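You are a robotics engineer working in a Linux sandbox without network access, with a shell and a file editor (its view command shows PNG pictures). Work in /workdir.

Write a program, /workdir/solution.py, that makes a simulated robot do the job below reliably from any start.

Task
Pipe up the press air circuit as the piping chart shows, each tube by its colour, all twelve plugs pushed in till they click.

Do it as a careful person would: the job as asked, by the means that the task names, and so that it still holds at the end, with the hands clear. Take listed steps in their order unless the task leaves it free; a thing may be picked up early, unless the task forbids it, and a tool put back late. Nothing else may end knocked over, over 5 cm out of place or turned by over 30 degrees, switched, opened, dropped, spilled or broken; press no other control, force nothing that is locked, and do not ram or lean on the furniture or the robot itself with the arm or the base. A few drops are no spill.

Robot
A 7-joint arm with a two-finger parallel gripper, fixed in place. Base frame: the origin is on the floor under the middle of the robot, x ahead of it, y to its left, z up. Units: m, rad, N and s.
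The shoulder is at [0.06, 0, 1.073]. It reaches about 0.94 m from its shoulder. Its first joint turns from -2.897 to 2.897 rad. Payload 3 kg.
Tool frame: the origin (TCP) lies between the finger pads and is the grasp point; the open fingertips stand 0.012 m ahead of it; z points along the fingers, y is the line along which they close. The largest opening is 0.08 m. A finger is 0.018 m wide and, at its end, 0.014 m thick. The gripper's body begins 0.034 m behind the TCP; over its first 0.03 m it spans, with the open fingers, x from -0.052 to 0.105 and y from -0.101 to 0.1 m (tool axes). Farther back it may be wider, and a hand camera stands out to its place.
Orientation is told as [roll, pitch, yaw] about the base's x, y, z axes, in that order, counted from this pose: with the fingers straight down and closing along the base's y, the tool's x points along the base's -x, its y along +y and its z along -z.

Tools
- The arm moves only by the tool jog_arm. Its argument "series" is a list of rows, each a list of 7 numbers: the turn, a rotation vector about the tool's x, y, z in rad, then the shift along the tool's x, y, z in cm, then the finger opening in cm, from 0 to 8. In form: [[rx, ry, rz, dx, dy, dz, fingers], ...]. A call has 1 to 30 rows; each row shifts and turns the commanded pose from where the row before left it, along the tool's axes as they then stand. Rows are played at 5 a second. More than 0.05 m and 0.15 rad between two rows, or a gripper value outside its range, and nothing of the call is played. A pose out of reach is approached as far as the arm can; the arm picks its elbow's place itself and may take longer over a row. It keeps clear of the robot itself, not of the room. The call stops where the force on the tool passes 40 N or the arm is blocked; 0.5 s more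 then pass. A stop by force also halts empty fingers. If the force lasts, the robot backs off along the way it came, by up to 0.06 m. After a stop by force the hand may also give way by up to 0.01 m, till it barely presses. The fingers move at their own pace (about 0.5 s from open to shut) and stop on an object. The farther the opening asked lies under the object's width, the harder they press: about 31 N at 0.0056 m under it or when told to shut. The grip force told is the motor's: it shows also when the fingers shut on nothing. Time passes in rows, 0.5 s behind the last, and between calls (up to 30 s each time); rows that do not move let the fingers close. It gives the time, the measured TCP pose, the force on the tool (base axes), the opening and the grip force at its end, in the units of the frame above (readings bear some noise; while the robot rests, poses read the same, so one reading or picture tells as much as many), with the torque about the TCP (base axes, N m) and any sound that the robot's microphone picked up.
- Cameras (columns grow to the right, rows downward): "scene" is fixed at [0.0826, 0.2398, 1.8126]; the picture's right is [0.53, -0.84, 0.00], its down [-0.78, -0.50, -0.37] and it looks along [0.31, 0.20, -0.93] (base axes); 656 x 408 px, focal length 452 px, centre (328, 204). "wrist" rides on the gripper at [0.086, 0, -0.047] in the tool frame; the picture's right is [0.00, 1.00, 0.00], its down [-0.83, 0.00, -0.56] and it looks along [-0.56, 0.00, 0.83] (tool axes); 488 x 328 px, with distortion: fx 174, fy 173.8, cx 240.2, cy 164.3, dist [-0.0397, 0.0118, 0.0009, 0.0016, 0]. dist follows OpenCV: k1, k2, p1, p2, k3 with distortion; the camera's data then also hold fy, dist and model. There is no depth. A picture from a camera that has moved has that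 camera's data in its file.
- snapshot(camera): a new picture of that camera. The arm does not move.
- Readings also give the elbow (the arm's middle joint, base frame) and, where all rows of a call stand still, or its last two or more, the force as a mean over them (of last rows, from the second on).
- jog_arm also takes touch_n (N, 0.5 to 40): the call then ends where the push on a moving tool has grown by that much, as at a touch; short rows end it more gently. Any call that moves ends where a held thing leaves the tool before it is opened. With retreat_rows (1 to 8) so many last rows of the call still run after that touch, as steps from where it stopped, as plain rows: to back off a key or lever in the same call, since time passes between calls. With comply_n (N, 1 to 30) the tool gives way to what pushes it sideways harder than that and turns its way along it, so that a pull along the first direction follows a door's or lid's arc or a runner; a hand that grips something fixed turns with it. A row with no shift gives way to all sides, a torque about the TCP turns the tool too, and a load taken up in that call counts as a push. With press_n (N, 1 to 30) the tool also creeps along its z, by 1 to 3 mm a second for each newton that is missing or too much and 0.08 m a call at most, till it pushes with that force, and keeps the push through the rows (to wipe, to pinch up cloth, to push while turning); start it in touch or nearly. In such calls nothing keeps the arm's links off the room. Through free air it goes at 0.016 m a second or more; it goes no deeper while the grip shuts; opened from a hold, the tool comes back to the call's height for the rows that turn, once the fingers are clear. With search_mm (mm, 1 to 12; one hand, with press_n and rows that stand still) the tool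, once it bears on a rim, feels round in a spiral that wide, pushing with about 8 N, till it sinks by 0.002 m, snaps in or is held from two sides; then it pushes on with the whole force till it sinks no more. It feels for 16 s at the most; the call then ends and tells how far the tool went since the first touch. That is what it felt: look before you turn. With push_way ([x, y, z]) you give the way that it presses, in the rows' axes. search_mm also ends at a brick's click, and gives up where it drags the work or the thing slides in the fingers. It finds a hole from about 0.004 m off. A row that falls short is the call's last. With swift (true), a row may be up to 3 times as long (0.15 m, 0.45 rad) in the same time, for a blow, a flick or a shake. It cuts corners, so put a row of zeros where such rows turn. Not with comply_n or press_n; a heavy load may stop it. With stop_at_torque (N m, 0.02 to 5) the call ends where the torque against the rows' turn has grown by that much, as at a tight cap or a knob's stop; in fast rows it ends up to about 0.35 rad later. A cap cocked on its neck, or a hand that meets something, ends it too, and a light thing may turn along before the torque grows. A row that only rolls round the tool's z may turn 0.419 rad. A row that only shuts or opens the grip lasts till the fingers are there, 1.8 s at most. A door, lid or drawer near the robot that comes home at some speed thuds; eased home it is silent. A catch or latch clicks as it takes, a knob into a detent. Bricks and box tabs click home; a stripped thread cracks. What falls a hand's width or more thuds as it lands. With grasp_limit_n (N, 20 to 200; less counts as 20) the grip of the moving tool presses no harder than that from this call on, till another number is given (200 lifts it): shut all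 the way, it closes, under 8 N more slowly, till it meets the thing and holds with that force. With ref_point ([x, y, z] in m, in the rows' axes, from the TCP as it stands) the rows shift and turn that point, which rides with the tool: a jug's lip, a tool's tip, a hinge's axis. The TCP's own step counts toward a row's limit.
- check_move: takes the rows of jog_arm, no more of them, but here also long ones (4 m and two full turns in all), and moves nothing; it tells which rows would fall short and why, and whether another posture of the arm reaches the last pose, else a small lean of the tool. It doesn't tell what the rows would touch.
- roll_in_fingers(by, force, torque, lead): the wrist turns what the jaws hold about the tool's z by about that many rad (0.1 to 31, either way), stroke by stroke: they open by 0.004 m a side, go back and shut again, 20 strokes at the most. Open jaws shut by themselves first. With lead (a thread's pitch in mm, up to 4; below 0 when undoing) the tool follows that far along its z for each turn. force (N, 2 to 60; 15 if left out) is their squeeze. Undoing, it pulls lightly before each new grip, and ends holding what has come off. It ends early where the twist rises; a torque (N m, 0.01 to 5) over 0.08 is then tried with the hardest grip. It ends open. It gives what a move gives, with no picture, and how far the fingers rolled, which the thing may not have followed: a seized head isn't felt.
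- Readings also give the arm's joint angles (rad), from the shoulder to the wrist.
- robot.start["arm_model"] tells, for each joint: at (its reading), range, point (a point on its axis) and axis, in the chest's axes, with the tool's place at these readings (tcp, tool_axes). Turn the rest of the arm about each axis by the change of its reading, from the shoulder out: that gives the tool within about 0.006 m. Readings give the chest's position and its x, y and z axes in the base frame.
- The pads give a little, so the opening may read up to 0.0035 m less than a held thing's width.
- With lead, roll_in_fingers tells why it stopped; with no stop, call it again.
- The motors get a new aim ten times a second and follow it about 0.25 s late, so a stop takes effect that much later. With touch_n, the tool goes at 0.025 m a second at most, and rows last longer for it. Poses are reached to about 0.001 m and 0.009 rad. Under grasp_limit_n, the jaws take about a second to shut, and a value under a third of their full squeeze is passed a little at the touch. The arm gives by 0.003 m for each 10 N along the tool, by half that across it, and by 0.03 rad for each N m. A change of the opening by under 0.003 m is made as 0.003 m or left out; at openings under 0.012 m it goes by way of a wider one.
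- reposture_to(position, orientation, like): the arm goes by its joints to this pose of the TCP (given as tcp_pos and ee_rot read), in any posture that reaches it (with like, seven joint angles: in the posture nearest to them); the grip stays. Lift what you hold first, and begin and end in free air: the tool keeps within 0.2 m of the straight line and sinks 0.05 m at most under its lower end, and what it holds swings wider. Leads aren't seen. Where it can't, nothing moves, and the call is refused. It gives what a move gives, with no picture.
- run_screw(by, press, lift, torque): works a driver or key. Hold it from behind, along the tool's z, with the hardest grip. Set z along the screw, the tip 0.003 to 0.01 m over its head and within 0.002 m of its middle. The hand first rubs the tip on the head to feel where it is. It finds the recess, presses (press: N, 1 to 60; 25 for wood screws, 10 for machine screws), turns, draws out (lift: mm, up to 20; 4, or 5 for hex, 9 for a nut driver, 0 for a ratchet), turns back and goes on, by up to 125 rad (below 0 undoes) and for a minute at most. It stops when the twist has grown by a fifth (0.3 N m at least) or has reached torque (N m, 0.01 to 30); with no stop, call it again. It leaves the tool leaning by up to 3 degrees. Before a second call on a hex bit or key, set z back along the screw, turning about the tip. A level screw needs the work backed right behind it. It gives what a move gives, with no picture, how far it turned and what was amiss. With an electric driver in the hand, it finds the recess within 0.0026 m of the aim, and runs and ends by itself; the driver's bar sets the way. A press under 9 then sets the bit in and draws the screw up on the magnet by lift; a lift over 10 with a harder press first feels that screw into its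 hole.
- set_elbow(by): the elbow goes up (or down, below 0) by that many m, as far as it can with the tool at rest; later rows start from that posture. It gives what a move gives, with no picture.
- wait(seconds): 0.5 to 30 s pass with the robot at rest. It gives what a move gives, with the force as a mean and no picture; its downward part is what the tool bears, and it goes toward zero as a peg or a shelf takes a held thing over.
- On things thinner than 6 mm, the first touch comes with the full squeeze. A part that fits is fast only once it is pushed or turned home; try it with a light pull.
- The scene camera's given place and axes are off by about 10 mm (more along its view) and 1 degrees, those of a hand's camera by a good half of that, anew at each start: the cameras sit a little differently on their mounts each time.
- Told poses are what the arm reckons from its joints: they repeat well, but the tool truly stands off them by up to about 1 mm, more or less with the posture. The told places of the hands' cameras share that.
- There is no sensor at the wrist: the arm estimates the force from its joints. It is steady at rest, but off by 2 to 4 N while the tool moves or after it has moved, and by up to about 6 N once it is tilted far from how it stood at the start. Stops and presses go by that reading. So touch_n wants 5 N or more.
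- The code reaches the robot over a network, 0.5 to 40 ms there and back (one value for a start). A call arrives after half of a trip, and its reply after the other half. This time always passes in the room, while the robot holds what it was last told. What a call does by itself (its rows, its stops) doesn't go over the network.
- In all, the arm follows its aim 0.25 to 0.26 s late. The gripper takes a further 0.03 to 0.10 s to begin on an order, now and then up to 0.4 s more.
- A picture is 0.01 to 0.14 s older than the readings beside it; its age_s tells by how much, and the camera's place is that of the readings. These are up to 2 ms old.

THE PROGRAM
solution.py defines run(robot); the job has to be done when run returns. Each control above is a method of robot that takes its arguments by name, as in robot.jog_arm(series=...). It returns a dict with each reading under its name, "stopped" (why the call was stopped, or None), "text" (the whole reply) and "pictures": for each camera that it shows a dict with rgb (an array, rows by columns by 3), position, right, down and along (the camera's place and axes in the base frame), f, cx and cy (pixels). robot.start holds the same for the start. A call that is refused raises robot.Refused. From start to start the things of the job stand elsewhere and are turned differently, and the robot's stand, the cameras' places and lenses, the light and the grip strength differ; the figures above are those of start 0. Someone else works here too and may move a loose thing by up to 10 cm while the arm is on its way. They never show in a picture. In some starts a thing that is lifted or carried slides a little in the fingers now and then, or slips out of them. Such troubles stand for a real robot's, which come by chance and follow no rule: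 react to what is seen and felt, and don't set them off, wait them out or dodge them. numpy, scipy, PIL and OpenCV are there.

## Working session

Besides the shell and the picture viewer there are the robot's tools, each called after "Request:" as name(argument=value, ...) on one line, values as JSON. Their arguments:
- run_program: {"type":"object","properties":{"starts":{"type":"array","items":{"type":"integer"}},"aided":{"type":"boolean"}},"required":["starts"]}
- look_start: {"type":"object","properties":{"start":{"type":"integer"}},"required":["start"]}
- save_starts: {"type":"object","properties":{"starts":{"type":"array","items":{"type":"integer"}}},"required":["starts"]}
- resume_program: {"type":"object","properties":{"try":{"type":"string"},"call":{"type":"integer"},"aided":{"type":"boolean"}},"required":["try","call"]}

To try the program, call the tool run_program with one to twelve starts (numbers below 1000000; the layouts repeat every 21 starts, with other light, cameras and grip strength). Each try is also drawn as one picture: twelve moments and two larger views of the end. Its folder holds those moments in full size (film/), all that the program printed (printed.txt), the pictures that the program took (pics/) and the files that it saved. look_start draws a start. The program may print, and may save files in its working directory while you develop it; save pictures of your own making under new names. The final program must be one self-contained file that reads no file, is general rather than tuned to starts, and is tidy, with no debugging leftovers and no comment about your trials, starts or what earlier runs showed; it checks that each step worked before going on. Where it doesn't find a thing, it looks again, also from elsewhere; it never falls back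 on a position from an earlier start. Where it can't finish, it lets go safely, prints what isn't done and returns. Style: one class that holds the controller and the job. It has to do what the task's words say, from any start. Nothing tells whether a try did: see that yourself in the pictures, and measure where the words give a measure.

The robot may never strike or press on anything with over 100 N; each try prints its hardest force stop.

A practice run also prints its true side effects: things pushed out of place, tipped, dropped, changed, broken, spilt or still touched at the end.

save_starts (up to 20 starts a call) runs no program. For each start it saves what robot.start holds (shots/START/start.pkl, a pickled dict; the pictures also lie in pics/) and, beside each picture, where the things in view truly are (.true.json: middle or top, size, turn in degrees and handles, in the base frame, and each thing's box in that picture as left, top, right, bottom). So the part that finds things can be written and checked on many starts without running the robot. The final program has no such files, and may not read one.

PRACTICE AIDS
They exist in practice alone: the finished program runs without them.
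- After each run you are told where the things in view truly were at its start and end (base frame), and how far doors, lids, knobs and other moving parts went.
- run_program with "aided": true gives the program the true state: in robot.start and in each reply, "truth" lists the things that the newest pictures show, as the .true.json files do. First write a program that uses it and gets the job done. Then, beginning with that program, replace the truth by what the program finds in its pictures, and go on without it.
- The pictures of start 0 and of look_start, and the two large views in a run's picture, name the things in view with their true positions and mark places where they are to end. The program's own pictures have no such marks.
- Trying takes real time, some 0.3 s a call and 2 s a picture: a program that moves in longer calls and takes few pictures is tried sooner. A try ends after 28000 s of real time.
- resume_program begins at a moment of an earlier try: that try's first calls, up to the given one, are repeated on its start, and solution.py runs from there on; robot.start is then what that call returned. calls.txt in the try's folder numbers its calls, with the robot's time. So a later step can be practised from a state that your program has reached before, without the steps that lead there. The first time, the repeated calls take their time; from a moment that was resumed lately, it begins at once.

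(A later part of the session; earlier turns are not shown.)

```bash
cd /workdir && ls && cat mk.sh && cat dev/tail.py && sed -n 1,420p main.py
```

```text
dev
main.py
mk.sh
pics
runs
shots
solution.py
start0
t.py
t3.py
v
#!/bin/bash
cd /workdir && cat main.py dev/tail.py $1 > solution.py && python -c "import ast;ast.parse(open('solution.py').read())"


# ================================================================ DEV ONLY
import builtins, pickle, time, traceback, os
np.set_printoptions(suppress=True, linewidth=200, precision=2)
_LOG = open('log.txt', 'w')
_R = [None]
def log(*a):
    builtins.print(f'[{_R[0].n:4d} {_R[0].t:6.1f}]' if _R[0] else '', *a, file=_LOG, flush=True)
_SAID = []
def print(*a):
    log('SAY', *a); _SAID.append(' '.join(map(str, a)))
PAL = dict(red=(0,0,255), yellow=(0,255,255), blue=(255,80,0), green=(0,200,0), black=(0,0,0), white=(255,255,255), brass=(0,120,200))

class Spy:
    def __init__(s, robot):
        s.r = robot; s.start = robot.start; s.Refused = robot.Refused; s.n = 0; s.t = 0; s.truth = robot.start.get('truth'); s.pics = 0
    def __getattr__(s, name):
        f = getattr(s.r, name)
        def g(**k):
            o = f(**k); s.n += 1; s.t = o.get('time_s', s.t)
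            if o.get('truth') is not None and name == 'snapshot': s.truth = o['truth']
            if o.get('stopped') and 'touch_n' not in k: log('STOPPED', o['stopped'])
            if o.get('heard'): log('HEARD', o['heard'])
            return o
        return g

def P6(p): return np.r_[p[:3] * 1000, np.degrees(p[3:])].round(1)

class Dev(PressPiping):
    k = 0
    def F(s): return (turn_z(-s.yaw) @ np.array(s.reading['wrist_force'])).round(1)
    def look(s):
        v = super().look(); v.n = s.robot.n; s.views = getattr(s, 'views', [])[-12:] + [v]; return v
    def dump(s, name, views, **more):
        pickle.dump(dict(views=[SimpleNamespace(**{**vars(v), 'rgb': v.rgb.astype(np.uint8)}) for v in views], origin=s.origin, yaw=s.yaw, mount=s.mount,
                         seated=list(s.seated), edge=s.edge, **more), open(f'{name}_{s.robot.n:04d}.pkl', 'wb'))
    def calibrate(s):
        ok = super().calibrate(); log('CAL', ok, s.origin * 1000, np.degrees(s.yaw), s.mount * 1000)
        return ok
    def survey(s):
        pickle.dump({k: v for k, v in vars(s).items() if k in ('origin', 'yaw', 'mount', 'edge', 'piping', 'seated', 'failed_spots', 'hole_offsets', 'shifted', 'unclicked')}, open(f'state_{s.robot.n:04d}.pkl', 'wb'))
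        log('SURVEY'); super().survey()
    def map_tubes(s, views):
        s.dump('survey', views)
        super().map_tubes(views)
        rgb = None
        grid = level_grid((-0.38, 0.06), (-0.58, 0.58), 0.005, 0.001)
        vs = sorted(views, key=lambda v: v.place[1]); ys = np.array([v.place[1] for v in vs])
        idx = np.abs(grid[0, :, 1][:, None] - ys).argmin(1)
        rgb = np.zeros(grid.shape, np.uint8)
        for i, v in enumerate(vs): rgb[:, idx == i] = sample(v, grid)[0][:, idx == i, ::-1]
        im = np.full(grid.shape, 128, np.uint8)
        f = lambda q: (int((q[1] + 0.58) * 1000), int((q[0] + 0.38) * 1000))
        for c, t in s.tubes.items():
            for pts, w in ((t.hanging, 0.5), (t.lying, 1)):
                ij = np.clip(np.round((pts - [-0.38, -0.58]) * 1000).astype(int), 0, [439, 1159]); im[ij[:, 0], ij[:, 1]] = np.array(PAL[c]) * w + 128 * (1 - w)
        for c, t in s.tubes.items():
            for p in t.plugs: cv2.arrowedLine(im, f(p.front), f(p.front + 0.03 * direction(p.heading)), (255, 0, 255), 1)
        cv2.imwrite(f'map_{s.robot.n:04d}.png', np.vstack([rgb[::-1, ::-1], im[::-1, ::-1]]))
        log('MAP', round(s.edge, 3), {c: (t.pieces, [(int(p.front[0] * 1000), int(p.front[1] * 1000), int(np.degrees(p.heading)), round(float(p.score), 2)) for p in t.plugs]) for c, t in s.tubes.items() if s.open_ports(c)})
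    def measure(s, colour, plug):
        log('MEASURE', colour, plug.front * 1000, np.degrees(plug.heading).round())
        try: f = super().measure(colour, plug)
        finally: s.dump('measure', s.views[-2:], colour=colour, plug=plug)
        tr = ''
        if s.robot.truth:
            T = s.robot.truth; T = T if isinstance(T, list) else T.get('things', [])
            c = [turn_z(-s.yaw) @ (np.array(t['centre']) - s.origin) - f.front for t in T if t['name'].startswith(colour + ' plug')]
            if c:
                d = min(c, key=np.linalg.norm); tr = np.array([d @ direction(f.heading), d @ sideways(f.heading), d[2]]) * 1000
        log('FIT', f.front * 1000, np.degrees([f.heading, f.pitch]), int(f.cover), 'truth', tr)
        return f
    def lower(s, goal):
        p = super().lower(goal); log('LOWER', P6(goal), P6(p - goal), s.F(), (s.reading['stopped'] or '')[:60]); return p
    def pick(s, colour, plug):
        held, hold = super().pick(colour, plug)
        log('HELD', P6(held), hold.tip * 1000, np.degrees(hold.tilt).round(1), s.reading['gripper_width'], s.reading['gripper_force']); return held, hold
    def insert(s, port, square):
        log('INSERT', P6(square), P6(s.pose() - square), s.F(), s.reading['gripper_width'])
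        if SNAP: s.dump('hand', [s.look()], pose=s.pose(), colour=s.piping[port])
        ok = super().insert(port, square); log('INSERTED', ok, s.clicked); return ok
    def push(s, line):
        s.trace = []; s.line = line
        super().push(line); log(' PUSH', s.clicked, s.reading['gripper_force'], ' '.join(s.trace)); s.trace = None
    def play(s, poses, step=0.045, **o):
        r = super().play(poses, step, **o)
        if getattr(s, 'trace', None) is not None:
            d = (s.pose() - s.line) * 1000; s.trace.append('(%.1f %.1f %.1f|%.0f)' % (d[0], d[1], d[2], s.push_felt()))
        return r
    def study_chart(s):
        ok = super().study_chart(); s.dump('chart', s.views[-1:]); log('CHART', s.piping, s.views[-1].debug[:2]); return ok
    def inspect(s):
        ok = super().inspect(); s.dump('inspect', s.views[-5:], piping=s.piping); log('INSPECT', ok); return ok
    def carry_path(s, colour, held, ready):
        if len(s.open_ports(colour)) == 2: log('LAY', colour, round(ready[1], 3), -56)
        return super().carry_path(colour, held, ready)
    def tap(s, square, spot, face):
        d, l = super().tap(square, spot, face); log(' tap', spot * 1000, 'depth %.2f' % (d * 1000), l * 1000, np.degrees((s.pose() - square)[3:]), s.F(), s.reading['gripper_width']); return d, l

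_pg = port_gap
def port_gap(view, port, colour, edge):
    g = _pg(view, port, colour, edge); log('GAP', port, colour, np.array(view.debug[:3]) * [1, 1, 1000]); return g
SNAP = False
RESUME = None
def run(robot):
    spy = Spy(robot); _R[0] = spy
    job = Dev(spy)
    if RESUME:
        vars(job).update(pickle.load(open(RESUME, 'rb'))); job.find_row = job.study_chart = lambda: True; job.aim = job.pose()
    t0 = time.process_time()
    try: job.run()
    except Exception: log(traceback.format_exc()); builtins.print(traceback.format_exc()[-600:])
    odd = [x for x in _SAID if 'clicked into' not in x]
    builtins.print(f'seated {len(job.seated)} calls {spy.n} t {spy.t:.0f} cpu {time.process_time()-t0:.0f}', '|'.join(odd)[:700])
"""Pipe up the press air circuit: six coloured tubes, twelve push-in plugs.

The work is planned in a bench frame: the origin lies on the table under the middle of the row of
ports, x points into the ports, y to the left along the row and z up. A pose of the hand is
[x, y, z, heading, tilt, roll]; at heading 0 and a positive tilt the fingers lean toward the ports.
"""
from types import SimpleNamespace

import cv2
import numpy as np
from scipy import ndimage
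from scipy.optimize import least_squares
from scipy.spatial import cKDTree
from scipy.spatial.transform import Rotation

COLOURS = ("red", "yellow", "blue", "green", "black", "white")

# The chart leans back behind the row. It is measured to the right and up from the middle of its line of ports.
CHART_LEAN = np.radians(30)
CHART_Z = 0.152
CHART_BOXES = ((-0.113, -0.041), (-0.026, 0.026), (0.041, 0.113))
CHART_BOX_HEIGHT = 0.082
CHART_PORTS = np.array([-184, -149.5, -98, -77.5, -57, -12, 12, 57, 77.5, 98, 149.5, 184]) / 1000
CHART_INKS = np.array([[0.82, 0.26, 0.26], [1.03, 0.89, 0.32], [0.28, 0.52, 0.96],
                       [0.28, 0.62, 0.41], [0.22, 0.22, 0.23], [1.08, 1.1, 1.15]])

# The row of blocks; ports are listed from left to right.
BENCH_HEIGHT = 0.74
PORT_NAMES = ("ram cylinder DOWN", "ram cylinder UP", "ram valve A", "ram valve B", "ram valve P",
              "manifold RAM", "manifold TRAY", "tray valve P", "tray valve A", "tray valve B",
              "tray cylinder IN", "tray cylinder OUT")
PORT_Y = np.array([0.320, 0.260, 0.171, 0.135, 0.099, 0.021, -0.021, -0.099, -0.135, -0.171, -0.260, -0.320])
PORT_Z = 0.036
VALVE_Y = 0.135

# A plug, measured along its axis from the front of its sleeve.
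PLUG_RADIUS = 0.007
SLEEVE_RINGS = ((0.0, PLUG_RADIUS), (-0.024, PLUG_RADIUS), (-0.029, 0.004))
STEM = 0.0122
GRIP_BACK = 0.0155

# How a tube comes to lie once its first plug is in: the far plug's grip point from the port, and its heading.
TUBE_SPAN = 0.29
LAYING_HEADING = np.radians(-56)
TAIL_PLACE = np.array([-0.267, 0.13, 0.0])
TAIL_HEADING = np.radians(138)

# The hand.
SHOULDER = np.array([0.06, 0.0, 1.073])
FINGERS_DOWN = np.diag([-1.0, 1.0, -1.0])
HAND_BOXES = (((-0.032, 0.032), (-0.102, 0.102), (-0.11, -0.034)),
              ((-0.052, -0.032), (-0.03, 0.03), (-0.11, -0.049)),
              ((0.068, 0.108), (-0.025, 0.025), (-0.075, -0.034)))
HAND_POINTS = np.array([[x, y, z] for bx, by, bz in HAND_BOXES
                        for x in bx for y in np.linspace(*by, 5) for z in np.linspace(*bz, 4)])
FINGER_THICK = 0.014
WRIST_TURN = np.radians([-110.0, 200.0])
WORK_TILT = 0.33
JAW = 0.022
TRAVEL_Z = 0.12
HANG_Z = 0.30

UP = np.array([0.0, 0.0, 1.0])


class Setback(Exception):
    """A step did not work; the table has to be looked at again."""


# ---------------------------------------------------------------- geometry

def direction(heading):
    return np.array([np.cos(heading), np.sin(heading), 0.0])


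def sideways(heading):
    return direction(heading + np.pi / 2)


def turn_z(angle):
    return np.array([direction(angle), sideways(angle), UP]).T


def unwrap(angle, lowest):
    return (angle - lowest) % (2 * np.pi) + lowest


def hand_axes(pose):
    return Rotation.from_euler("ZXY", [pose[3], pose[5], -pose[4]]).as_matrix() @ FINGERS_DOWN


def hand_pose(point, heading, tilt, roll=0.0):
    return np.array([*point, heading, tilt, roll], float)


def shifted(pose, shift):
    return pose + np.r_[shift, 0.0, 0.0, 0.0]


def at_height(pose, z):
    return shifted(pose, (z - pose[2]) * UP)


def tip_depth(tilt):
    """How far the lowest edge of the fingertips lies under the TCP."""
    return 0.012 * np.cos(tilt) + 0.009 * abs(np.sin(tilt))


def clears_blocks(pose):
    """Whether the hand's body stays off the blocks, their fittings and the chart behind them."""
    x, y, z = (pose[:3] + HAND_POINTS @ hand_axes(pose).T).T
    limit = np.where(z < 0.075, -0.005, np.where(z < 0.118, 0.012, 0.04 + 0.3 * z))
    return bool(np.all((x < limit) | (np.abs(y) > 0.40)))


def points_in_box(points, centre, heading, along, across):
    """How many of the points lie in a rectangle that is laid out along a heading."""
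    rel = points - centre[:2]
    a, b = rel @ direction(heading)[:2], rel @ sideways(heading)[:2]
    return int(np.sum((a > along[0]) & (a < along[1]) & (np.abs(b) < across)))


# ---------------------------------------------------------------- pictures

def make_view(picture):
    u, _, vt = np.linalg.svd(np.array([picture["right"], picture["down"], picture["along"]], float).T)
    lens = np.array([[picture["f"], 0, picture["cx"]], [0, picture.get("fy", picture["f"]), picture["cy"]], [0, 0, 1.0]])
    return SimpleNamespace(rgb=picture["rgb"].astype(np.float32), lens=lens,
                           dist=np.array(picture.get("dist", np.zeros(5)), float),
                           told_axes=u @ vt, told_place=np.array(picture["position"], float),
                           last_row=picture["rgb"].shape[0] - 1)


def place_view(view, origin, yaw, mount):
    """Express the camera in the bench frame, corrected by how it sits on its mount."""
    back = turn_z(-yaw)
    view.axes = back @ view.told_axes @ cv2.Rodrigues(np.array(mount[:3]))[0]
    view.place = back @ (view.told_place + view.told_axes @ mount[3:] - origin)
    return view


def project(view, points):
    q = (points - view.place) @ view.axes
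    x, y = np.moveaxis(np.clip(q[..., :2] / np.maximum(q[..., 2:], 1e-4), -2.5, 2.5), -1, 0)
    k1, k2, p1, p2, k3 = view.dist
    r2 = x * x + y * y
    gain = 1 + r2 * (k1 + r2 * (k2 + r2 * k3))
    bent = np.stack([x * gain + 2 * p1 * x * y + p2 * (r2 + 2 * x * x),
                     y * gain + p1 * (r2 + 2 * y * y) + 2 * p2 * x * y], -1)
    return bent * np.diag(view.lens)[:2] + view.lens[:2, 2]


def cast(view, pixels, axis, value):
    """Where the rays through the pixels meet the plane on which one coordinate has that value."""
    flat = cv2.undistortPoints(np.array(pixels, float).reshape(-1, 1, 2), view.lens, view.dist).reshape(-1, 2)
    rays = np.c_[flat, np.ones(len(flat))] @ view.axes.T
    return view.place + rays * ((value - view.place[axis]) / rays[:, axis])[:, None]


def sample(view, points):
    """The colours seen at a grid of points, and which of them show in the picture short of the fingers."""
    u, v = np.moveaxis(project(view, points).astype(np.float32), -1, 0)
    seen = (u >= 0) & (u <= view.rgb.shape[1] - 1) & (v >= 0) & (v <= view.last_row)
    return cv2.remap(view.rgb, u, v, cv2.INTER_LINEAR), seen


def level_grid(xs, ys, z, cell):
    x, y = np.meshgrid(np.arange(*xs, cell), np.arange(*ys, cell), indexing="ij")
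    return np.stack([x, y, np.full_like(x, z)], -1)


def block_masks(rgb):
    """Pixels painted like the blue valve, the red manifold and the green valve."""
    r, g, b = np.moveaxis(rgb + 8, -1, 0)
    return (b > 1.25 * r) & (b > 1.1 * g), (r > 1.8 * g) & (r > 1.8 * b), (g > 1.15 * r) & (g > 1.12 * b)


def spot_row(view, shoulder):
    """A rough place and heading of the row, from its three coloured blocks; None if they don't show."""
    cell = 0.005
    grid = level_grid((shoulder[0] - 1.1, shoulder[0] + 1.1), (shoulder[1] - 1.1, shoulder[1] + 1.1), 0.055, cell)
    blue, red, green = (cv2.blur(m.astype(np.float32), (9, 9)) for m in block_masks(sample(view, grid)[0]))
    cells = np.argwhere((red > 0.2) & (np.linalg.norm(grid[..., :2] - shoulder[:2], axis=2) < 0.92))
    best = (0.45, None)
    for heading in np.radians(np.arange(0, 360, 3)) if len(cells) else ():
        def share(paint, x, y):
            step = (x * direction(heading) + y * sideways(heading))[:2] / cell
            return ndimage.map_coordinates(paint, (cells + step).T, order=1)
        score = np.cbrt(share(red, 0, 0) * np.prod(
            [sum(share(paint, 0, side * VALVE_Y + dy) for dy in (-0.03, 0, 0.03)) / 3
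             * (1 - share(paint, -0.09, side * VALVE_Y)) for paint, side in ((blue, 1), (green, -1))], 0))
        if score.max() > best[0]:
            best = (score.max(), (grid[tuple(cells[score.argmax()])] * [1, 1, 0] - 0.02 * direction(heading), heading))
    return best[1]


def find_rings(view, span):
    """The pixels at the middles of the brass port rings, sought on the plane of the blocks' faces."""
    cell = 0.0005
    y, z = np.meshgrid(np.arange(-0.42, 0.42, cell), np.arange(PORT_Z - span, PORT_Z + span, cell))
    r, g, b = cv2.split(sample(view, np.stack([np.zeros_like(y), y, z], -1))[0])
    brass = np.clip((np.minimum(r, 1.4 * g) - 1.25 * b) / (r + 15), 0, 0.5)
    dx, dy = np.meshgrid(np.arange(-24, 25), np.arange(-24, 25))
    radius = np.hypot(dx, dy) * cell

    def band_mean(image, inner, outer):
        band = ((radius >= inner) & (radius <= outer)).astype(np.float32)
        return cv2.filter2D(image, -1, band / band.sum())

    score = (np.clip(band_mean(brass, 0.0045, 0.007) - band_mean(brass, 0.0095, 0.012), 0, 1)
             * np.clip(1 - band_mean(r, 0, 0.0022) / (band_mean(r, 0.0045, 0.007) + 1), 0, 1))
    rim = (radius > 0.0048) & (radius < 0.006)
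    found = []
    for row, col in np.argwhere((score == ndimage.maximum_filter(score, 25)) & (score > 0.015)):
        middle = np.array([col, row], float)
        for _ in range(6):
            patch = cv2.getRectSubPix(r, radius.shape, tuple(middle))
            dark = np.clip(0.85 * np.median(patch[rim]) - patch, 0, None) * (radius < 0.005)
            middle += np.array([np.sum(dark * dx), np.sum(dark * dy)]) / (dark.sum() + 1e-6)
        around = cv2.getRectSubPix(brass, radius.shape, tuple(middle))[rim]
        if np.hypot(*(middle - [col, row])) < 4 and np.percentile(around, 10) > 0.4 * np.median(around):
            found.append((score[row, col], 0.0, y[0, 0] + middle[0] * cell, z[0, 0] + middle[1] * cell))
    if len(found) < 3:
        return np.zeros((0, 2))
    found = np.array(found)
    return project(view, found[found[:, 0] > 0.35 * np.sort(found[:, 0])[-3], 1:])


def match_row(view):
    """The middle and heading of the row from the pattern of its rings; None if too few of them fit."""
    pixels = find_rings(view, 0.07)
    if len(pixels) < 8:
        return None
    rings = cast(view, pixels, 2, PORT_Z)[:, :2] @ [1, 1j]
    first, second = np.triu_indices(len(PORT_Y), 3)
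    best = (7.0, None)
    for p in rings:
        for q in rings:
            for a, scale in zip(first, (p - q) / (PORT_Y[first] - PORT_Y[second])):
                if abs(abs(scale) - 1) < 0.08 and abs(np.angle(scale / 1j)) < 0.35:
                    middle = p - scale * PORT_Y[a]
                    miss = np.abs((middle + scale * PORT_Y)[:, None] - rings).min(1)
                    score = np.clip(1 - (miss / 0.008) ** 2, 0, 1).sum()
                    if score > best[0]:
                        best = (score, (np.array([middle.real, middle.imag, 0.0]), np.angle(scale / 1j)))
    return best[1]


def chart_points(place, right, up):
    """Points of the chart; its place is [x, y, heading], and many places may be given at once."""
    x, y, heading = np.moveaxis(np.array(place, float)[..., None, :], -1, 0)
    flat = x + 1j * y + (up * np.sin(CHART_LEAN) - 1j * right) * np.exp(1j * heading)
    return np.stack([flat.real, flat.imag, np.broadcast_to(CHART_Z + up * np.cos(CHART_LEAN), flat.shape)], -1)


def read_chart(view):
    """The colour in which each port is drawn; None unless the chart shows clearly."""
    paints = cv2.GaussianBlur(np.dstack(block_masks(view.rgb)).astype(np.float32), (0, 0), 1.0)
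    rises = np.linspace(0.008, CHART_BOX_HEIGHT - 0.004, 8)
    probes = np.array([(side + way * 0.002 * sign, up, box, sign) for box, sides in enumerate(CHART_BOXES)
                       for side, way in zip(sides, (1, -1)) for sign in (1, -1) for up in rises])

    def scores(places):
        u, v = np.moveaxis(project(view, chart_points(places, probes[:, 0], probes[:, 1])), -1, 0)
        seen = ndimage.map_coordinates(paints, [v, u, np.broadcast_to(probes[:, 2], u.shape)], order=1)
        return 2 * np.mean(seen * probes[:, 3], -1)

    places = np.mgrid[0.12:0.33:0.01, -0.3:0.3:0.004, -0.4:0.41:0.1].reshape(3, -1).T
    place = places[scores(places).argmax()]
    for zoom in (1.0, 0.5, 0.25):
        places = place + zoom * np.mgrid[-5:6, -5:6, -5:6].reshape(3, -1).T * [0.003, 0.001, 0.025]
        place = places[scores(places).argmax()]
    right, up = np.meshgrid(np.linspace(-0.002, 0.002, 3), np.linspace(-0.002, 0.002, 3))
    lines = np.array([sample(view, chart_points([place], port + right.ravel(), up.ravel()))[0].mean((0, 1))
                      for port in CHART_PORTS])
    paper = np.median(sample(view, chart_points([place], np.linspace(-0.19, 0.19, 50), -0.125))[0][0], 0)
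    view.debug = place, scores([place])[0], lines / paper
    tints = np.log((lines + 5) / (paper + 5))[:, None] - np.log(CHART_INKS)
    inks = np.linalg.norm(tints - 0.4 * tints.mean(-1, keepdims=True), axis=-1).argmin(1)
    if scores([place])[0] < 0.3 or np.any(np.bincount(inks, minlength=6) != 2):
        return None
    return tuple(COLOURS[ink] for ink in inks)


def find_edge(view):
    """How far before the blocks the table's top ends."""
    grid = level_grid((-0.42, -0.2), (-0.25, 0.25), 0.0, 0.001)
    rgb, seen = sample(view, grid)
    rise = ndimage.gaussian_filter1d(rgb.sum(-1), 1.5, axis=0, order=1) * ndimage.binary_erosion(seen, iterations=6)
    return grid[np.median(rise, axis=1).argmax(), 0, 0]


def tube_masks(view, grid, edge):
    """For each colour, the cells of a level grid that show it, judged against the table round them."""
    rgb, seen = sample(view, grid)
    behind = view.place[0] + (grid[..., 0] - view.place[0]) * view.place[2] / (view.place[2] - grid[..., 2])
    seen &= behind < -0.002
    table = seen & (behind > edge + 0.003)
    step = max(1, round(0.004 / (grid[1, 0, 0] - grid[0, 0, 0])))
    if not table[::step, ::step].any():
        return {name: np.zeros_like(seen) for name in (*COLOURS, "brass")}
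    coarse, bare = rgb[::step, ::step], table[::step, ::step]
    tint = np.log(coarse + 6) - np.log(coarse[..., 1:2] + 6)
    bare = bare & (np.linalg.norm(tint - np.median(tint[bare], 0), axis=-1) < 0.15)
    nearest = ndimage.distance_transform_edt(~ndimage.binary_erosion(bare, border_value=1),
                                             return_distances=False, return_indices=True)
    ground = ndimage.median_filter(coarse[tuple(nearest)], (13, 13, 1), mode="mirror")
    ground = cv2.resize(cv2.blur(ground, (3, 3)), rgb.shape[1::-1])
    r, g, b = np.moveaxis(np.log((rgb + 6) / (ground + 6)), -1, 0)
    warm, cool, light = r - g, b - g, (r + g + b) / 3
    gold = (cool < -0.42) & (np.abs(warm) < 0.45)
    masks = {"red": (warm > 0.36) & (cool > -0.35), "blue": (cool - warm > 0.55) & (cool > 0.17),
             "green": (warm < -0.28) & (cool < 0.1), "yellow": gold & (g > -0.22) & (warm < 0.16)}
    masks["brass"] = gold & ~masks["yellow"]
    plain = table & ~np.any(list(masks.values()), 0)
    masks["black"] = plain & (light < -0.58)
    masks["white"] = plain & (cool - 0.5 * warm > 0.10) & (light > -0.02 + 0.5 * np.maximum(cool - warm - 0.35, 0))
    core = np.ones((round(0.75 * step),) * 2, bool)
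    masks["white"] = ndimage.binary_opening(masks["white"], core)
    return {name: mask & seen for name, mask in masks.items()}


def drop_specks(mask, least):
    _, labels, stats, _ = cv2.connectedComponentsWithStats(mask.astype(np.uint8))
    return mask & (stats[:, cv2.CC_STAT_AREA] >= least)[labels]


def find_plugs(mask, brass, grid):
    """The sleeves in one colour's mask, best first, each as the place of its front and its heading."""
    cell = grid[1, 0, 0] - grid[0, 0, 0]
    soft, gold = (ndimage.gaussian_filter(m.astype(np.float32), 0.001 / cell) for m in (mask, brass))
    thick = ndimage.gaussian_filter(soft, 0.004 / cell)
    headings = np.radians(np.arange(0, 360, 6))
    nudges = level_grid((-0.006, 0.0061), (-0.006, 0.0061), 0, 0.001)[..., :2].reshape(-1, 2) @ [1, 1j]
    plugs = []
    for peak in np.argwhere((thick == ndimage.maximum_filter(thick, round(0.025 / cell))) & (thick > 0.68)):
        middles = grid[tuple(peak)][:2] @ [1, 1j] + nudges

        def share(image, alongs, acrosses):
            spots = np.add.outer(np.array(alongs), 1j * np.array(acrosses)).ravel() / 1000
            at = middles[:, None, None] + np.exp(1j * headings)[:, None] * spots - grid[0, 0, :2] @ [1, 1j]
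            return ndimage.map_coordinates(image, [at.real / cell, at.imag / cell], order=1).mean(-1)

        score = (share(soft, (-10, -5, 0, 5, 10), (-4.5, 0, 4.5)) - share(soft, (-10, -5, 0, 5, 10), (-10, 10))
                 - 0.4 * share(soft, (15, -20), (-5.5, 5.5)) - 0.3 * share(soft, (28, 32), (-3, 0, 3))
                 + 0.3 * share(soft, (-17, -22, -28), (0,)) + 0.2 * share(gold, (16, 20), (0,)))
        i, j = np.unravel_index(score.argmax(), score.shape)
        front = np.array([middles[i].real, middles[i].imag, PLUG_RADIUS]) + 0.012 * direction(headings[j])
        if score.max() > 0.8 and all(np.linalg.norm(front - p.front) > 0.012 for p in plugs):
            plugs.append(SimpleNamespace(front=front, heading=headings[j], pitch=0.0, score=score.max()))
    return sorted(plugs, key=lambda p: -p.score)


def plug_axis(plug):
    return np.cos(plug.pitch) * direction(plug.heading) + np.sin(plug.pitch) * UP


def grip_point(plug):
    return plug.front - GRIP_BACK * plug_axis(plug)


def sharp_edges(view, grid, mask):
    """The points of a fine level grid, on or beside a mask, at which the picture has a sharp edge."""
    rgb = sample(view, grid)[0]
    even = np.clip(cv2.GaussianBlur(rgb, (0, 0), 1.0) * 170 / np.percentile(rgb[..., 1], 75), 0, 255)
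    edges = cv2.Canny(even.astype(np.uint8), 50, 80, L2gradient=True) > 0
    return grid[edges & (ndimage.distance_transform_edt(~mask) < 12)]


def outline_gaps(plug, eye, points):
    """How many millimetres points of a level plane lie outside the sleeve's outline, as seen from the eye."""
    if not len(points):
        return np.zeros(0)
    axis, side = plug_axis(plug), sideways(plug.heading)
    angles = np.linspace(0, 2 * np.pi, 20, endpoint=False)[:, None]
    circle = np.cos(angles) * side + np.sin(angles) * np.cross(axis, side)
    body = np.vstack([plug.front + along * axis + radius * circle for along, radius in SLEEVE_RINGS])
    flat = 1000 * (eye + (body - eye) * (eye[2] - points[0, 2]) / (eye[2] - body[:, 2:]))[:, :2]
    hull = flat[cv2.convexHull(np.float32(flat), returnPoints=False).ravel()] @ [1, 1j]
    sides = np.roll(hull, -1) - hull
    return (-(1000 * points[:, :2] @ [[1], [1j]] - hull) / (sides / np.abs(sides))).imag.max(1)


def outline_cover(plug, outlines):
    return sum(np.exp(-(outline_gaps(plug, *outline) / 0.6) ** 2).sum() for outline in outlines)


def fit_plug(plug, outlines):
    """Fit the sleeve to edge points, given with their camera's place for each view.

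    The plug is taken to lie flat unless it fits clearly better with its front or its rear raised.
    """
    def posed(x):
        front, rear = x[3:] if len(x) > 3 else (0.0, 0.0)
        return SimpleNamespace(front=np.r_[x[:2], PLUG_RADIUS + front], heading=x[2],
                               pitch=np.arctan2(front - rear, -SLEEVE_RINGS[1][0]))

    def fit(*lifts):
        eye = outlines[0][0]
        x = np.r_[(plug.front + (eye - plug.front) * sum(lifts[:1]) / eye[2])[:2], plug.heading, lifts]
        for gate in (4.0, 2.0, 1.2):
            near = [(eye, points[np.abs(outline_gaps(posed(x), eye, points)) < gate]) for eye, points in outlines]
            if min(len(points) for _, points in near) < 30:
                break
            x = least_squares(lambda x: np.concatenate([outline_gaps(posed(x), *outline) for outline in near]), x,
                              loss="cauchy", f_scale=gate / 4, x_scale=[1, 1, 50, 1, 1][:len(x)],
                              bounds=([-9, -9, -99, 0, 0][:len(x)], np.inf)).x
        fitted = posed(x)
        fitted.cover = outline_cover(fitted, outlines)
        return fitted

    flat = fit()
    raised = max((fit(*lifts) for lifts in ((0.0005, 0.002), (0.006, 0.006), (0.006, 0.001), (0.001, 0.006), (0.014, 0.014))),
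                 key=lambda fitted: fitted.cover)
    return raised if raised.cover > 1.15 * flat.cover else flat


def port_gap(view, port, colour, edge):
    """How far the sleeve stands off its port; None if no plug of that colour is in it."""
    grid = level_grid((-0.11, 0.0), PORT_Y[port] + np.array([-0.05, 0.05]), PORT_Z, 0.0004)
```

```bash
cd /workdir && sed -n 420,800p main.py
```

```text
    grid = level_grid((-0.11, 0.0), PORT_Y[port] + np.array([-0.05, 0.05]), PORT_Z, 0.0004)
    mask = tube_masks(view, grid, edge)[colour]
    root = (np.abs(grid[..., 0] + 0.034) < 0.008) & (np.abs(grid[..., 1] - PORT_Y[port]) < 0.002)
    outline = view.place, sharp_edges(view, grid, mask & (grid[..., 0] < -0.022))
    gaps = np.arange(-0.003, 0.0125, 0.0005)
    covers = [max(outline_cover(SimpleNamespace(front=np.array([-gap, PORT_Y[port] + aside, PORT_Z]), heading=0.0, pitch=0.0), [outline])
                  for aside in (-0.0008, 0.0, 0.0008)) for gap in gaps]
    view.debug = mask[root].mean(), max(covers), gaps[np.argmax(covers)], grid, outline[1]
    return gaps[np.argmax(covers)] if mask[root].mean() > 0.3 else None


# ---------------------------------------------------------------- controller and job

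class PressPiping:
    """Drives the arm and does the job."""

    def __init__(self, robot):
        self.robot = robot
        self.reading = robot.start
        self.origin, self.yaw = BENCH_HEIGHT * UP, 0.0
        self.mount = np.zeros(6)
        self.opening = 0.08
        self.aim = self.pose()
        self.clicked = False
        self.edge = -0.32
        self.piping = None
        self.seated = []
        self.unclicked = set()
        self.shifted = []
        self.tubes = {}
        self.failed_spots = []
        self.hole_offsets = []

    # -- the arm

    def shoulder(self):
        return turn_z(-self.yaw) @ (SHOULDER - self.origin)

    def bearing(self, point):
        rel = point[:2] - self.shoulder()[:2]
        return np.arctan2(rel[1], rel[0])

    def pose(self):
        """The measured pose; the last joint tells which whole turn its heading is in."""
        back = turn_z(-self.yaw)
        point = back @ (np.array(self.reading["tcp_pos"]) - self.origin)
        heading, roll, lean = Rotation.from_matrix(
            back @ Rotation.from_euler("xyz", self.reading["ee_rot"]).as_matrix()).as_euler("ZXY")
        return hand_pose(point, unwrap(heading, self.bearing(point) - self.reading["joint angles"][6] - np.pi), -lean, roll)

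    def wrist_heading(self, point, heading):
        return unwrap(heading, self.bearing(point) + WRIST_TURN.mean() - np.pi)

    def within_wrist(self, point, heading):
        return np.clip(heading, *(self.bearing(point) + WRIST_TURN + [0.03, -0.03]))

    def reaches(self, pose):
        fingers = hand_axes(pose)[:, 2]
        wrist = pose[:3] - 0.207 * fingers - self.shoulder()
        stretch = np.hypot(wrist @ fingers, np.linalg.norm(np.cross(wrist, fingers)) - 0.088)
        return 0.25 < stretch < 0.695 and WRIST_TURN[0] < pose[3] - self.bearing(pose) < WRIST_TURN[1]

    def play(self, poses, step=0.045, **options):
        """Lead the commanded pose through the poses; returns why the arm stopped, if it did."""
        rows = []
        for goal in poses:
            start, change = self.aim, goal - self.aim
            count = max(1, int(np.ceil(max(np.linalg.norm(change[:3]) / step, np.linalg.norm(change[3:]) / 0.125))))
            for i in range(1, count + 1):
                axes, following = hand_axes(self.aim), start + change * i / count
                turn = Rotation.from_matrix(axes.T @ hand_axes(following)).as_rotvec()
                rows.append(np.r_[turn, 100 * axes.T @ (following - self.aim)[:3], 100 * self.opening].tolist())
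                self.aim = following
        for i in range(0, len(rows), 30):
            self.reading = self.robot.jog_arm(series=rows[i:i + 30], **options)
            self.clicked |= any(word in str(self.reading.get("heard")) for word in ("snap", "click"))
            if self.reading["stopped"]:
                self.aim = self.pose()
                return self.reading["stopped"]
        return None

    def move(self, *poses, step=0.045):
        """Go through free air and make sure of having arrived."""
        self.aim = self.pose()
        stopped = self.play(poses, step)
        miss = self.pose() - poses[-1]
        if stopped or np.linalg.norm(miss[:3]) > 0.008 or np.abs(miss[3:]).max() > 0.06:
            raise Setback(stopped or "the arm did not get there")

    def travel(self, goal):
        """Go up, across above everything on the table, round the robot's own column, and down."""
        start = self.pose()
        start, end = at_height(start, max(start[2], TRAVEL_Z)), at_height(goal, max(goal[2], TRAVEL_Z))
        middle = (start + end) / 2
        reach = [np.linalg.norm((p[:3] - self.shoulder())[:2]) for p in (start, middle, end)]
        outward = min(0.38, (reach[0] + reach[2]) / 2) - reach[1]
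        detour = [shifted(middle, outward * direction(self.bearing(middle)))] if outward > 0.02 else []
        self.move(start, *detour, end, goal, goal)

    def push_felt(self):
        return -np.dot(self.reading["wrist_force"], direction(self.yaw))

    def set_fingers(self, opening):
        self.opening = opening
        self.play([self.aim] * 3)
        return self.reading["gripper_width"]

    def lower(self, goal):
        """Go down ever more slowly to the goal or to the first touch; returns the pose reached."""
        self.aim = self.pose()
        gap = self.aim[2] - goal[2]
        rows = [at_height(goal, goal[2] + height) for height in np.r_[np.arange(gap, 0.003, -0.0025), 0.002, 0.001, 0.0]]
        if self.play(rows, touch_n=7) and self.pose()[2] > goal[2] + 0.003:
            self.play([goal], step=0.001, touch_n=7)
        return self.pose()

    def look(self):
        view = place_view(make_view(self.robot.snapshot(camera="wrist")["pictures"]["wrist"]),
                          self.origin, self.yaw, self.mount)
        pose = self.pose()
        view.last_row = project(view, pose[:3] + hand_axes(pose) @ [0.009, 0.0, 0.012])[1] - 4
        return view

    def look_from(self, pose):
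        self.move(pose, pose)
        return self.look()

    # -- finding the row of ports

    def set_frame(self, point, heading):
        self.origin = self.origin + turn_z(self.yaw) @ point
        self.yaw = unwrap(self.yaw + heading, -np.pi)

    def rough_rows(self):
        """Guesses at the row, from the start's pictures and then from a look round."""
        def guess(picture):
            return spot_row(place_view(make_view(picture), self.origin, self.yaw, np.zeros(6)), self.shoulder())

        for camera in ("scene", "wrist"):
            yield guess(self.robot.start["pictures"][camera])
        for bearing in np.radians([45, 0, -45, -90, -45, 0, 45, 90]):
            heading = unwrap(bearing - self.yaw, -np.pi)
            self.travel(at_height(hand_pose(self.shoulder() + 0.38 * direction(heading), heading, 0.15), 0.36))
            for camera in ("wrist", "scene"):
                yield guess(self.robot.snapshot(camera=camera)["pictures"][camera])

    def find_row(self):
        for rough in self.rough_rows():
            if rough is None:
                continue
            self.set_frame(*rough)
            for y in (0.0, 0.06):
                self.travel(hand_pose([-0.18, y, 0.22], 0.0, 0.3))
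                match = match_row(self.look())
                if match:
                    self.set_frame(*match)
                    if self.calibrate():
                        return True
                    break
        return False

    def calibrate(self):
        """Look at the rings from many sides; solve for the row's place and the camera's mount together."""
        stations = ((-0.06, 0.26, 0.10, 0.0, 0.35, 0.0), (-0.08, 0.12, 0.12, 0.7, 0.1, 0.0),
                    (-0.06, 0.10, 0.13, -0.6, 0.55, 0.0), (-0.07, 0.0, 0.13, 0.0, 0.3, 0.4),
                    (-0.06, 0.0, 0.10, 0.0, 0.0, 0.0), (-0.06, 0.0, 0.13, 0.0, 0.6, 0.0),
                    (-0.07, 0.0, 0.13, 0.0, 0.3, -0.4), (-0.06, -0.10, 0.13, 0.6, 0.55, 0.0),
                    (-0.08, -0.12, 0.12, -0.7, 0.1, 0.0), (-0.06, -0.26, 0.10, 0.0, 0.35, 0.0))
        views = [self.look()] + [self.look_from(np.array(station)) for station in stations]
        ports = np.c_[np.zeros(12), PORT_Y, np.full(12, PORT_Z)]
        x = np.r_[self.origin, self.yaw, self.mount]
        for gate in (0.025, 0.006):
            sightings = []
            for view in views:
                pixels = find_rings(place_view(view, x[:3], x[3], x[4:]), gate + 0.015)
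                if len(pixels):
                    miss = np.linalg.norm(cast(view, pixels, 0, 0.0)[:, None] - ports, axis=2)
                    sightings.append((view, ports[miss.argmin(1)][miss.min(1) < gate], pixels[miss.min(1) < gate]))
            if sum(len(pixels) for _, _, pixels in sightings) < 30:
                return False
            fit = least_squares(lambda x: np.concatenate(
                [(project(place_view(view, x[:3], x[3], x[4:]), points) - pixels).ravel()
                 for view, points, pixels in sightings]), x, loss="soft_l1", f_scale=0.5, x_scale=0.001)
            x = fit.x
        if np.median(np.abs(fit.fun)) > 0.6:
            return False
        self.origin, self.yaw, self.mount = x[:3], x[3], x[4:]
        return True

    def study_chart(self):
        self.opening = 0.08
        for x, y, z in ((-0.02, 0.0, 0.27), (-0.02, 0.08, 0.26), (-0.02, -0.08, 0.26), (-0.06, 0.0, 0.29)):
            self.travel(hand_pose([x, y, z], 0.0, 0.9))
            self.piping = read_chart(self.look())
            if self.piping:
                return True
        return False

    # -- finding the tubes

    def ports_of(self, colour):
        """The right-hand port comes first: from there the wrist has room to turn the other plug round."""
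        return [port for port in reversed(range(12)) if self.piping[port] == colour]

    def open_ports(self, colour):
        return [port for port in self.ports_of(colour) if port not in self.seated]

    def survey(self):
        """Map the table from above: where each tube lies or hangs, and its loose plugs."""
        self.opening = 0.08
        stations = (-0.28, 0.0, 0.28) if self.pose()[1] < 0 else (0.28, 0.0, -0.28)
        views = []
        for y in stations:
            station = hand_pose([-0.16, y, 0.22], 0.0, -0.32)
            while not self.reaches(station) and station[0] > -0.25:
                station[0] -= 0.01
            self.travel(station)
            views.append(self.look())
        self.edge = find_edge(views[1])
        self.map_tubes(views)

    def tubes_with(self, loose_ends):
        return [colour for colour in COLOURS if len(self.open_ports(colour)) == loose_ends]

    def tube_height(self, colour, points):
        """About how high a tube runs at these points: it sinks from its ports toward the table."""
        held = [port for port in self.ports_of(colour) if port in self.seated]
        if len(held) == 1:
            return np.interp(np.hypot(points[:, 0], points[:, 1] - PORT_Y[held[0]]), (0.05, 0.2), (PORT_Z, 0.005))
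        return np.full(len(points), 0.03 if held else 0.005)

    def map_tubes(self, views):
        grid = level_grid((-0.38, 0.0), (-0.58, 0.58), 0.005, 0.001)
        eyes = np.array([view.place for view in views])

        def nearest_view(points):
            return np.abs(points[..., 1:2] - eyes[:, 1]).argmin(-1)

        layers = [tube_masks(view, grid, self.edge) for view in views]
        mosaic = {name: np.choose(nearest_view(grid), [layer[name] for layer in layers]) for name in layers[0]}
        overhead = ndimage.binary_dilation(
            np.any([mosaic[colour] & (colour not in self.tubes_with(2)) for colour in COLOURS], 0), iterations=4)
        for colour in COLOURS:
            points = [level_grid((-0.06, 0.0), PORT_Y[port] + np.array([-0.003, 0.003]), PORT_Z, 0.001).reshape(-1, 3)
                      for port in self.ports_of(colour) if port in self.seated]
            for index, (eye, layer) in enumerate(zip(eyes, layers)):
                flat = true = grid[drop_specks(layer[colour], 80)]
                for _ in range(2):
                    true = eye + (flat - eye) * ((eye[2] - self.tube_height(colour, true)) / (eye[2] - flat[:, 2]))[:, None]
                points.append(true[nearest_view(true) == index])
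            points, loose_ends = np.vstack(points), len(self.open_ports(colour))
            points = points[points[:, 0] > (-1.0 if loose_ends else -0.2)]
            mask = drop_specks(mosaic[colour], 80)
            pieces = np.bincount(ndimage.label(mask | overhead, np.ones((3, 3)))[0][mask])
            plugs = find_plugs(mask & (grid[..., 0] < (-1.0, -0.07, 0.0)[loose_ends]), mosaic["brass"], grid)
            self.tubes[colour] = SimpleNamespace(
                points=points, lying=points[points[:, 2] < 0.013, :2], hanging=points[points[:, 2] >= 0.013, :2],
                pieces=int(np.sum(pieces > 150)), plugs=plugs[:loose_ends])

    def others(self, colour, kind):
        return np.vstack([getattr(tube, kind) for name, tube in self.tubes.items() if name != colour])

    def room_from(self, colour):
        """A function that gives, for points, how far the other tubes are from each, up to 0.06 m."""
        tree = cKDTree(np.vstack([self.others(colour, "lying"), self.others(colour, "hanging"), [[9.0, 9.0]]]))
        return lambda points: np.minimum(tree.query(np.atleast_2d(points)[:, :2])[0], 0.06)

    def failures_at(self, point):
        return sum(np.linalg.norm(point[:2] - spot[:2]) < 0.015 for spot in self.failed_spots)

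    def grasp_cost(self, colour, point, pose):
        """How awkward it is to put the open fingers down astride a point; None if it can't be done."""
        if not (self.reaches(pose) and clears_blocks(pose)):
            return None
        lying, hanging, heading = self.others(colour, "lying"), self.others(colour, "hanging"), pose[3]
        if (points_in_box(lying, point, heading, (-0.011, 0.011), JAW / 2 + FINGER_THICK) > 8
                or points_in_box(hanging, point, heading, (-0.022, 0.008), JAW / 2 + FINGER_THICK + 0.008) > 8):
            return None
        return (0.7 * (points_in_box(lying, point, heading, (-0.016, 0.016), JAW / 2 + FINGER_THICK + 0.005) > 8)
                + 1.5 * (points_in_box(hanging, point, heading, (-0.12, -0.07), 0.025) > 8)
                + 0.5 * (points_in_box(hanging, point, heading, (-0.05, 0.03), 0.1) > 8)
                + 2.0 * self.failures_at(point))

    def plug_grasp(self, colour, plug):
        """The pose that takes a plug from behind, as low as the table allows.

        At the end of the wrist's range the hand may stand a little askew: the fingers turn the plug as they shut.
        """
        point, tilt = grip_point(plug), min(WORK_TILT + plug.pitch, WORK_TILT + 0.03)
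        second = len(self.open_ports(colour)) == 1
        heading = unwrap(plug.heading, -0.6) if second else self.wrist_heading(point, plug.heading)
        pose = hand_pose(point, np.clip(self.within_wrist(point, heading), heading - 0.25, heading + 0.25), tilt)
        depth = max(0.004, (tip_depth(tilt) + 0.0002 - point[2]) / np.cos(tilt))
        return shifted(pose, -depth * hand_axes(pose)[:, 2])

    # -- choosing what to do next

    def starting_cost(self, colour):
        """How ill it suits to begin with a tube: better one that lies on top, near the blocks, with room for its tail."""
        tube, (right, left) = self.tubes[colour], self.ports_of(colour)
        encloses = any(left < self.ports_of(other)[0] < right for other in self.tubes_with(2))
        tail = TAIL_PLACE + [0.0, PORT_Y[right], 0.0]
        crowded = points_in_box(self.others(colour, "lying"), tail, TAIL_HEADING, (-0.03, 0.03), 0.03) > 8
        return 2.0 * min(tube.pieces - 1, 2) + 1.5 * crowded + 0.5 * encloses - 8 * tube.lying[:, 0].min()

    def take(self, *colours):
        """Connect the handiest loose plug of these colours; False if none can be taken."""
        choices = []
        for colour in colours:
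            for plug in self.tubes[colour].plugs:
                grasp = self.plug_grasp(colour, plug)
                cost = self.grasp_cost(colour, grip_point(plug), grasp)
                if cost is not None and self.failures_at(grip_point(plug)) < 2:
                    if len(self.open_ports(colour)) == 2:
                        cost += self.starting_cost(colour) + 0.1 * abs(grasp[3] - LAYING_HEADING)
                    choices.append((cost + 3 * abs(np.sin(grasp[3] - plug.heading)), colour, plug))
        if choices:
            self.connect(*min(choices, key=lambda choice: choice[0])[1:])
        return bool(choices)

    def hemmed_in(self, colour):
        """Whether a loose tube lies so near the blocks that the hand gets at neither plug."""
        tube = self.tubes[colour]
        if len(self.open_ports(colour)) < 2 or not len(tube.lying) or tube.lying[:, 0].min() < -0.16:
            return False
        grasps = [self.plug_grasp(colour, plug) for plug in tube.plugs]
        return not any(clears_blocks(pose) and self.reaches(pose) for pose in grasps)

    def tube_spots(self, colour):
        """Points along the middle of a tube, about 0.01 m apart, each with the tube's heading there."""
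        points = self.tubes[colour].points
        spots = []
        for point in points[::7]:
            near = points[np.linalg.norm((points - point)[:, :2], axis=1) < 0.013]
            middle = near.mean(0)
            if len(near) > 80 and all(np.linalg.norm(middle - spot) > 0.01 for spot, _ in spots):
                along = np.linalg.eigh(np.cov(near[:, :2].T))[1][:, 1]
                spots.append((middle, np.arctan2(along[1], along[0])))
        return spots

    def step(self):
        """Do the most useful next thing; False if there is none.

        Half-connected tubes come first, the one that was laid last before those under it.
        """
        loose = sorted(self.tubes_with(2), key=lambda colour: self.tubes[colour].pieces)
        tails = [self.piping[port] for port in reversed(self.seated) if self.open_ports(self.piping[port])]
        return (any(self.take(colour) or self.shift(colour, 2) for colour in tails[:1])
                or any(self.rake(colour) for colour in loose if self.hemmed_in(colour))
                or self.take(*loose)
                or any(self.shift(colour, 3) for colour in loose)
                or any(self.take(colour) or self.shift(colour, 6) for colour in tails)
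                or any(self.rake(colour) or self.shift(colour, 6) for colour in loose))

    # -- making room

    def rake(self, colour):
        """Draw one end of a loose tube away from the blocks with the shut fingers."""
        tube, room, options = self.tubes[colour], self.room_from(colour), []
        if len(self.open_ports(colour)) < 2 or not len(tube.lying):
            return False
        ends = tube.lying[[tube.lying[:, 1].argmin(), tube.lying[:, 1].argmax()]]
        everything = np.vstack([tube.lying, self.others(colour, "lying")])
        for spot, _ in self.tube_spots(colour):
            end = ends[np.linalg.norm(ends - spot[:2], axis=1).argmin()]
            inward = np.linalg.norm(end - spot[:2])
            beside = tube.lying[np.abs(tube.lying[:, 1] - spot[1]) < 0.016]
            start = hand_pose([beside[:, 0].max() + 0.011, spot[1], tip_depth(WORK_TILT) + 0.0012], 0.0, WORK_TILT)
            if inward < 0.03 or not clears_blocks(start) or points_in_box(everything, start, 0.0, (-0.007, 0.013), 0.016) > 8:
                continue
            pull = 0.012 + max(0.03, (end[0] + 0.15) * (1 - 3.0 * inward))
            crossed = points_in_box(self.others(colour, "hanging"), start, 0.0, (-pull - 0.02, 0.015), 0.03) > 8
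            cost = 15 * abs(inward - 0.07) - 25 * room([-0.15, end[1]])[0] + 4 * crossed + 3 * self.failures_at(spot)
            options.append((cost, spot, start, pull))
        if not options:
            return False
        _, spot, start, pull = min(options, key=lambda option: option[0])
        if self.failures_at(spot) >= 2:
            return False
        print(f"drawing the {colour} tube away from the blocks")
        self.failed_spots.append(spot)
```

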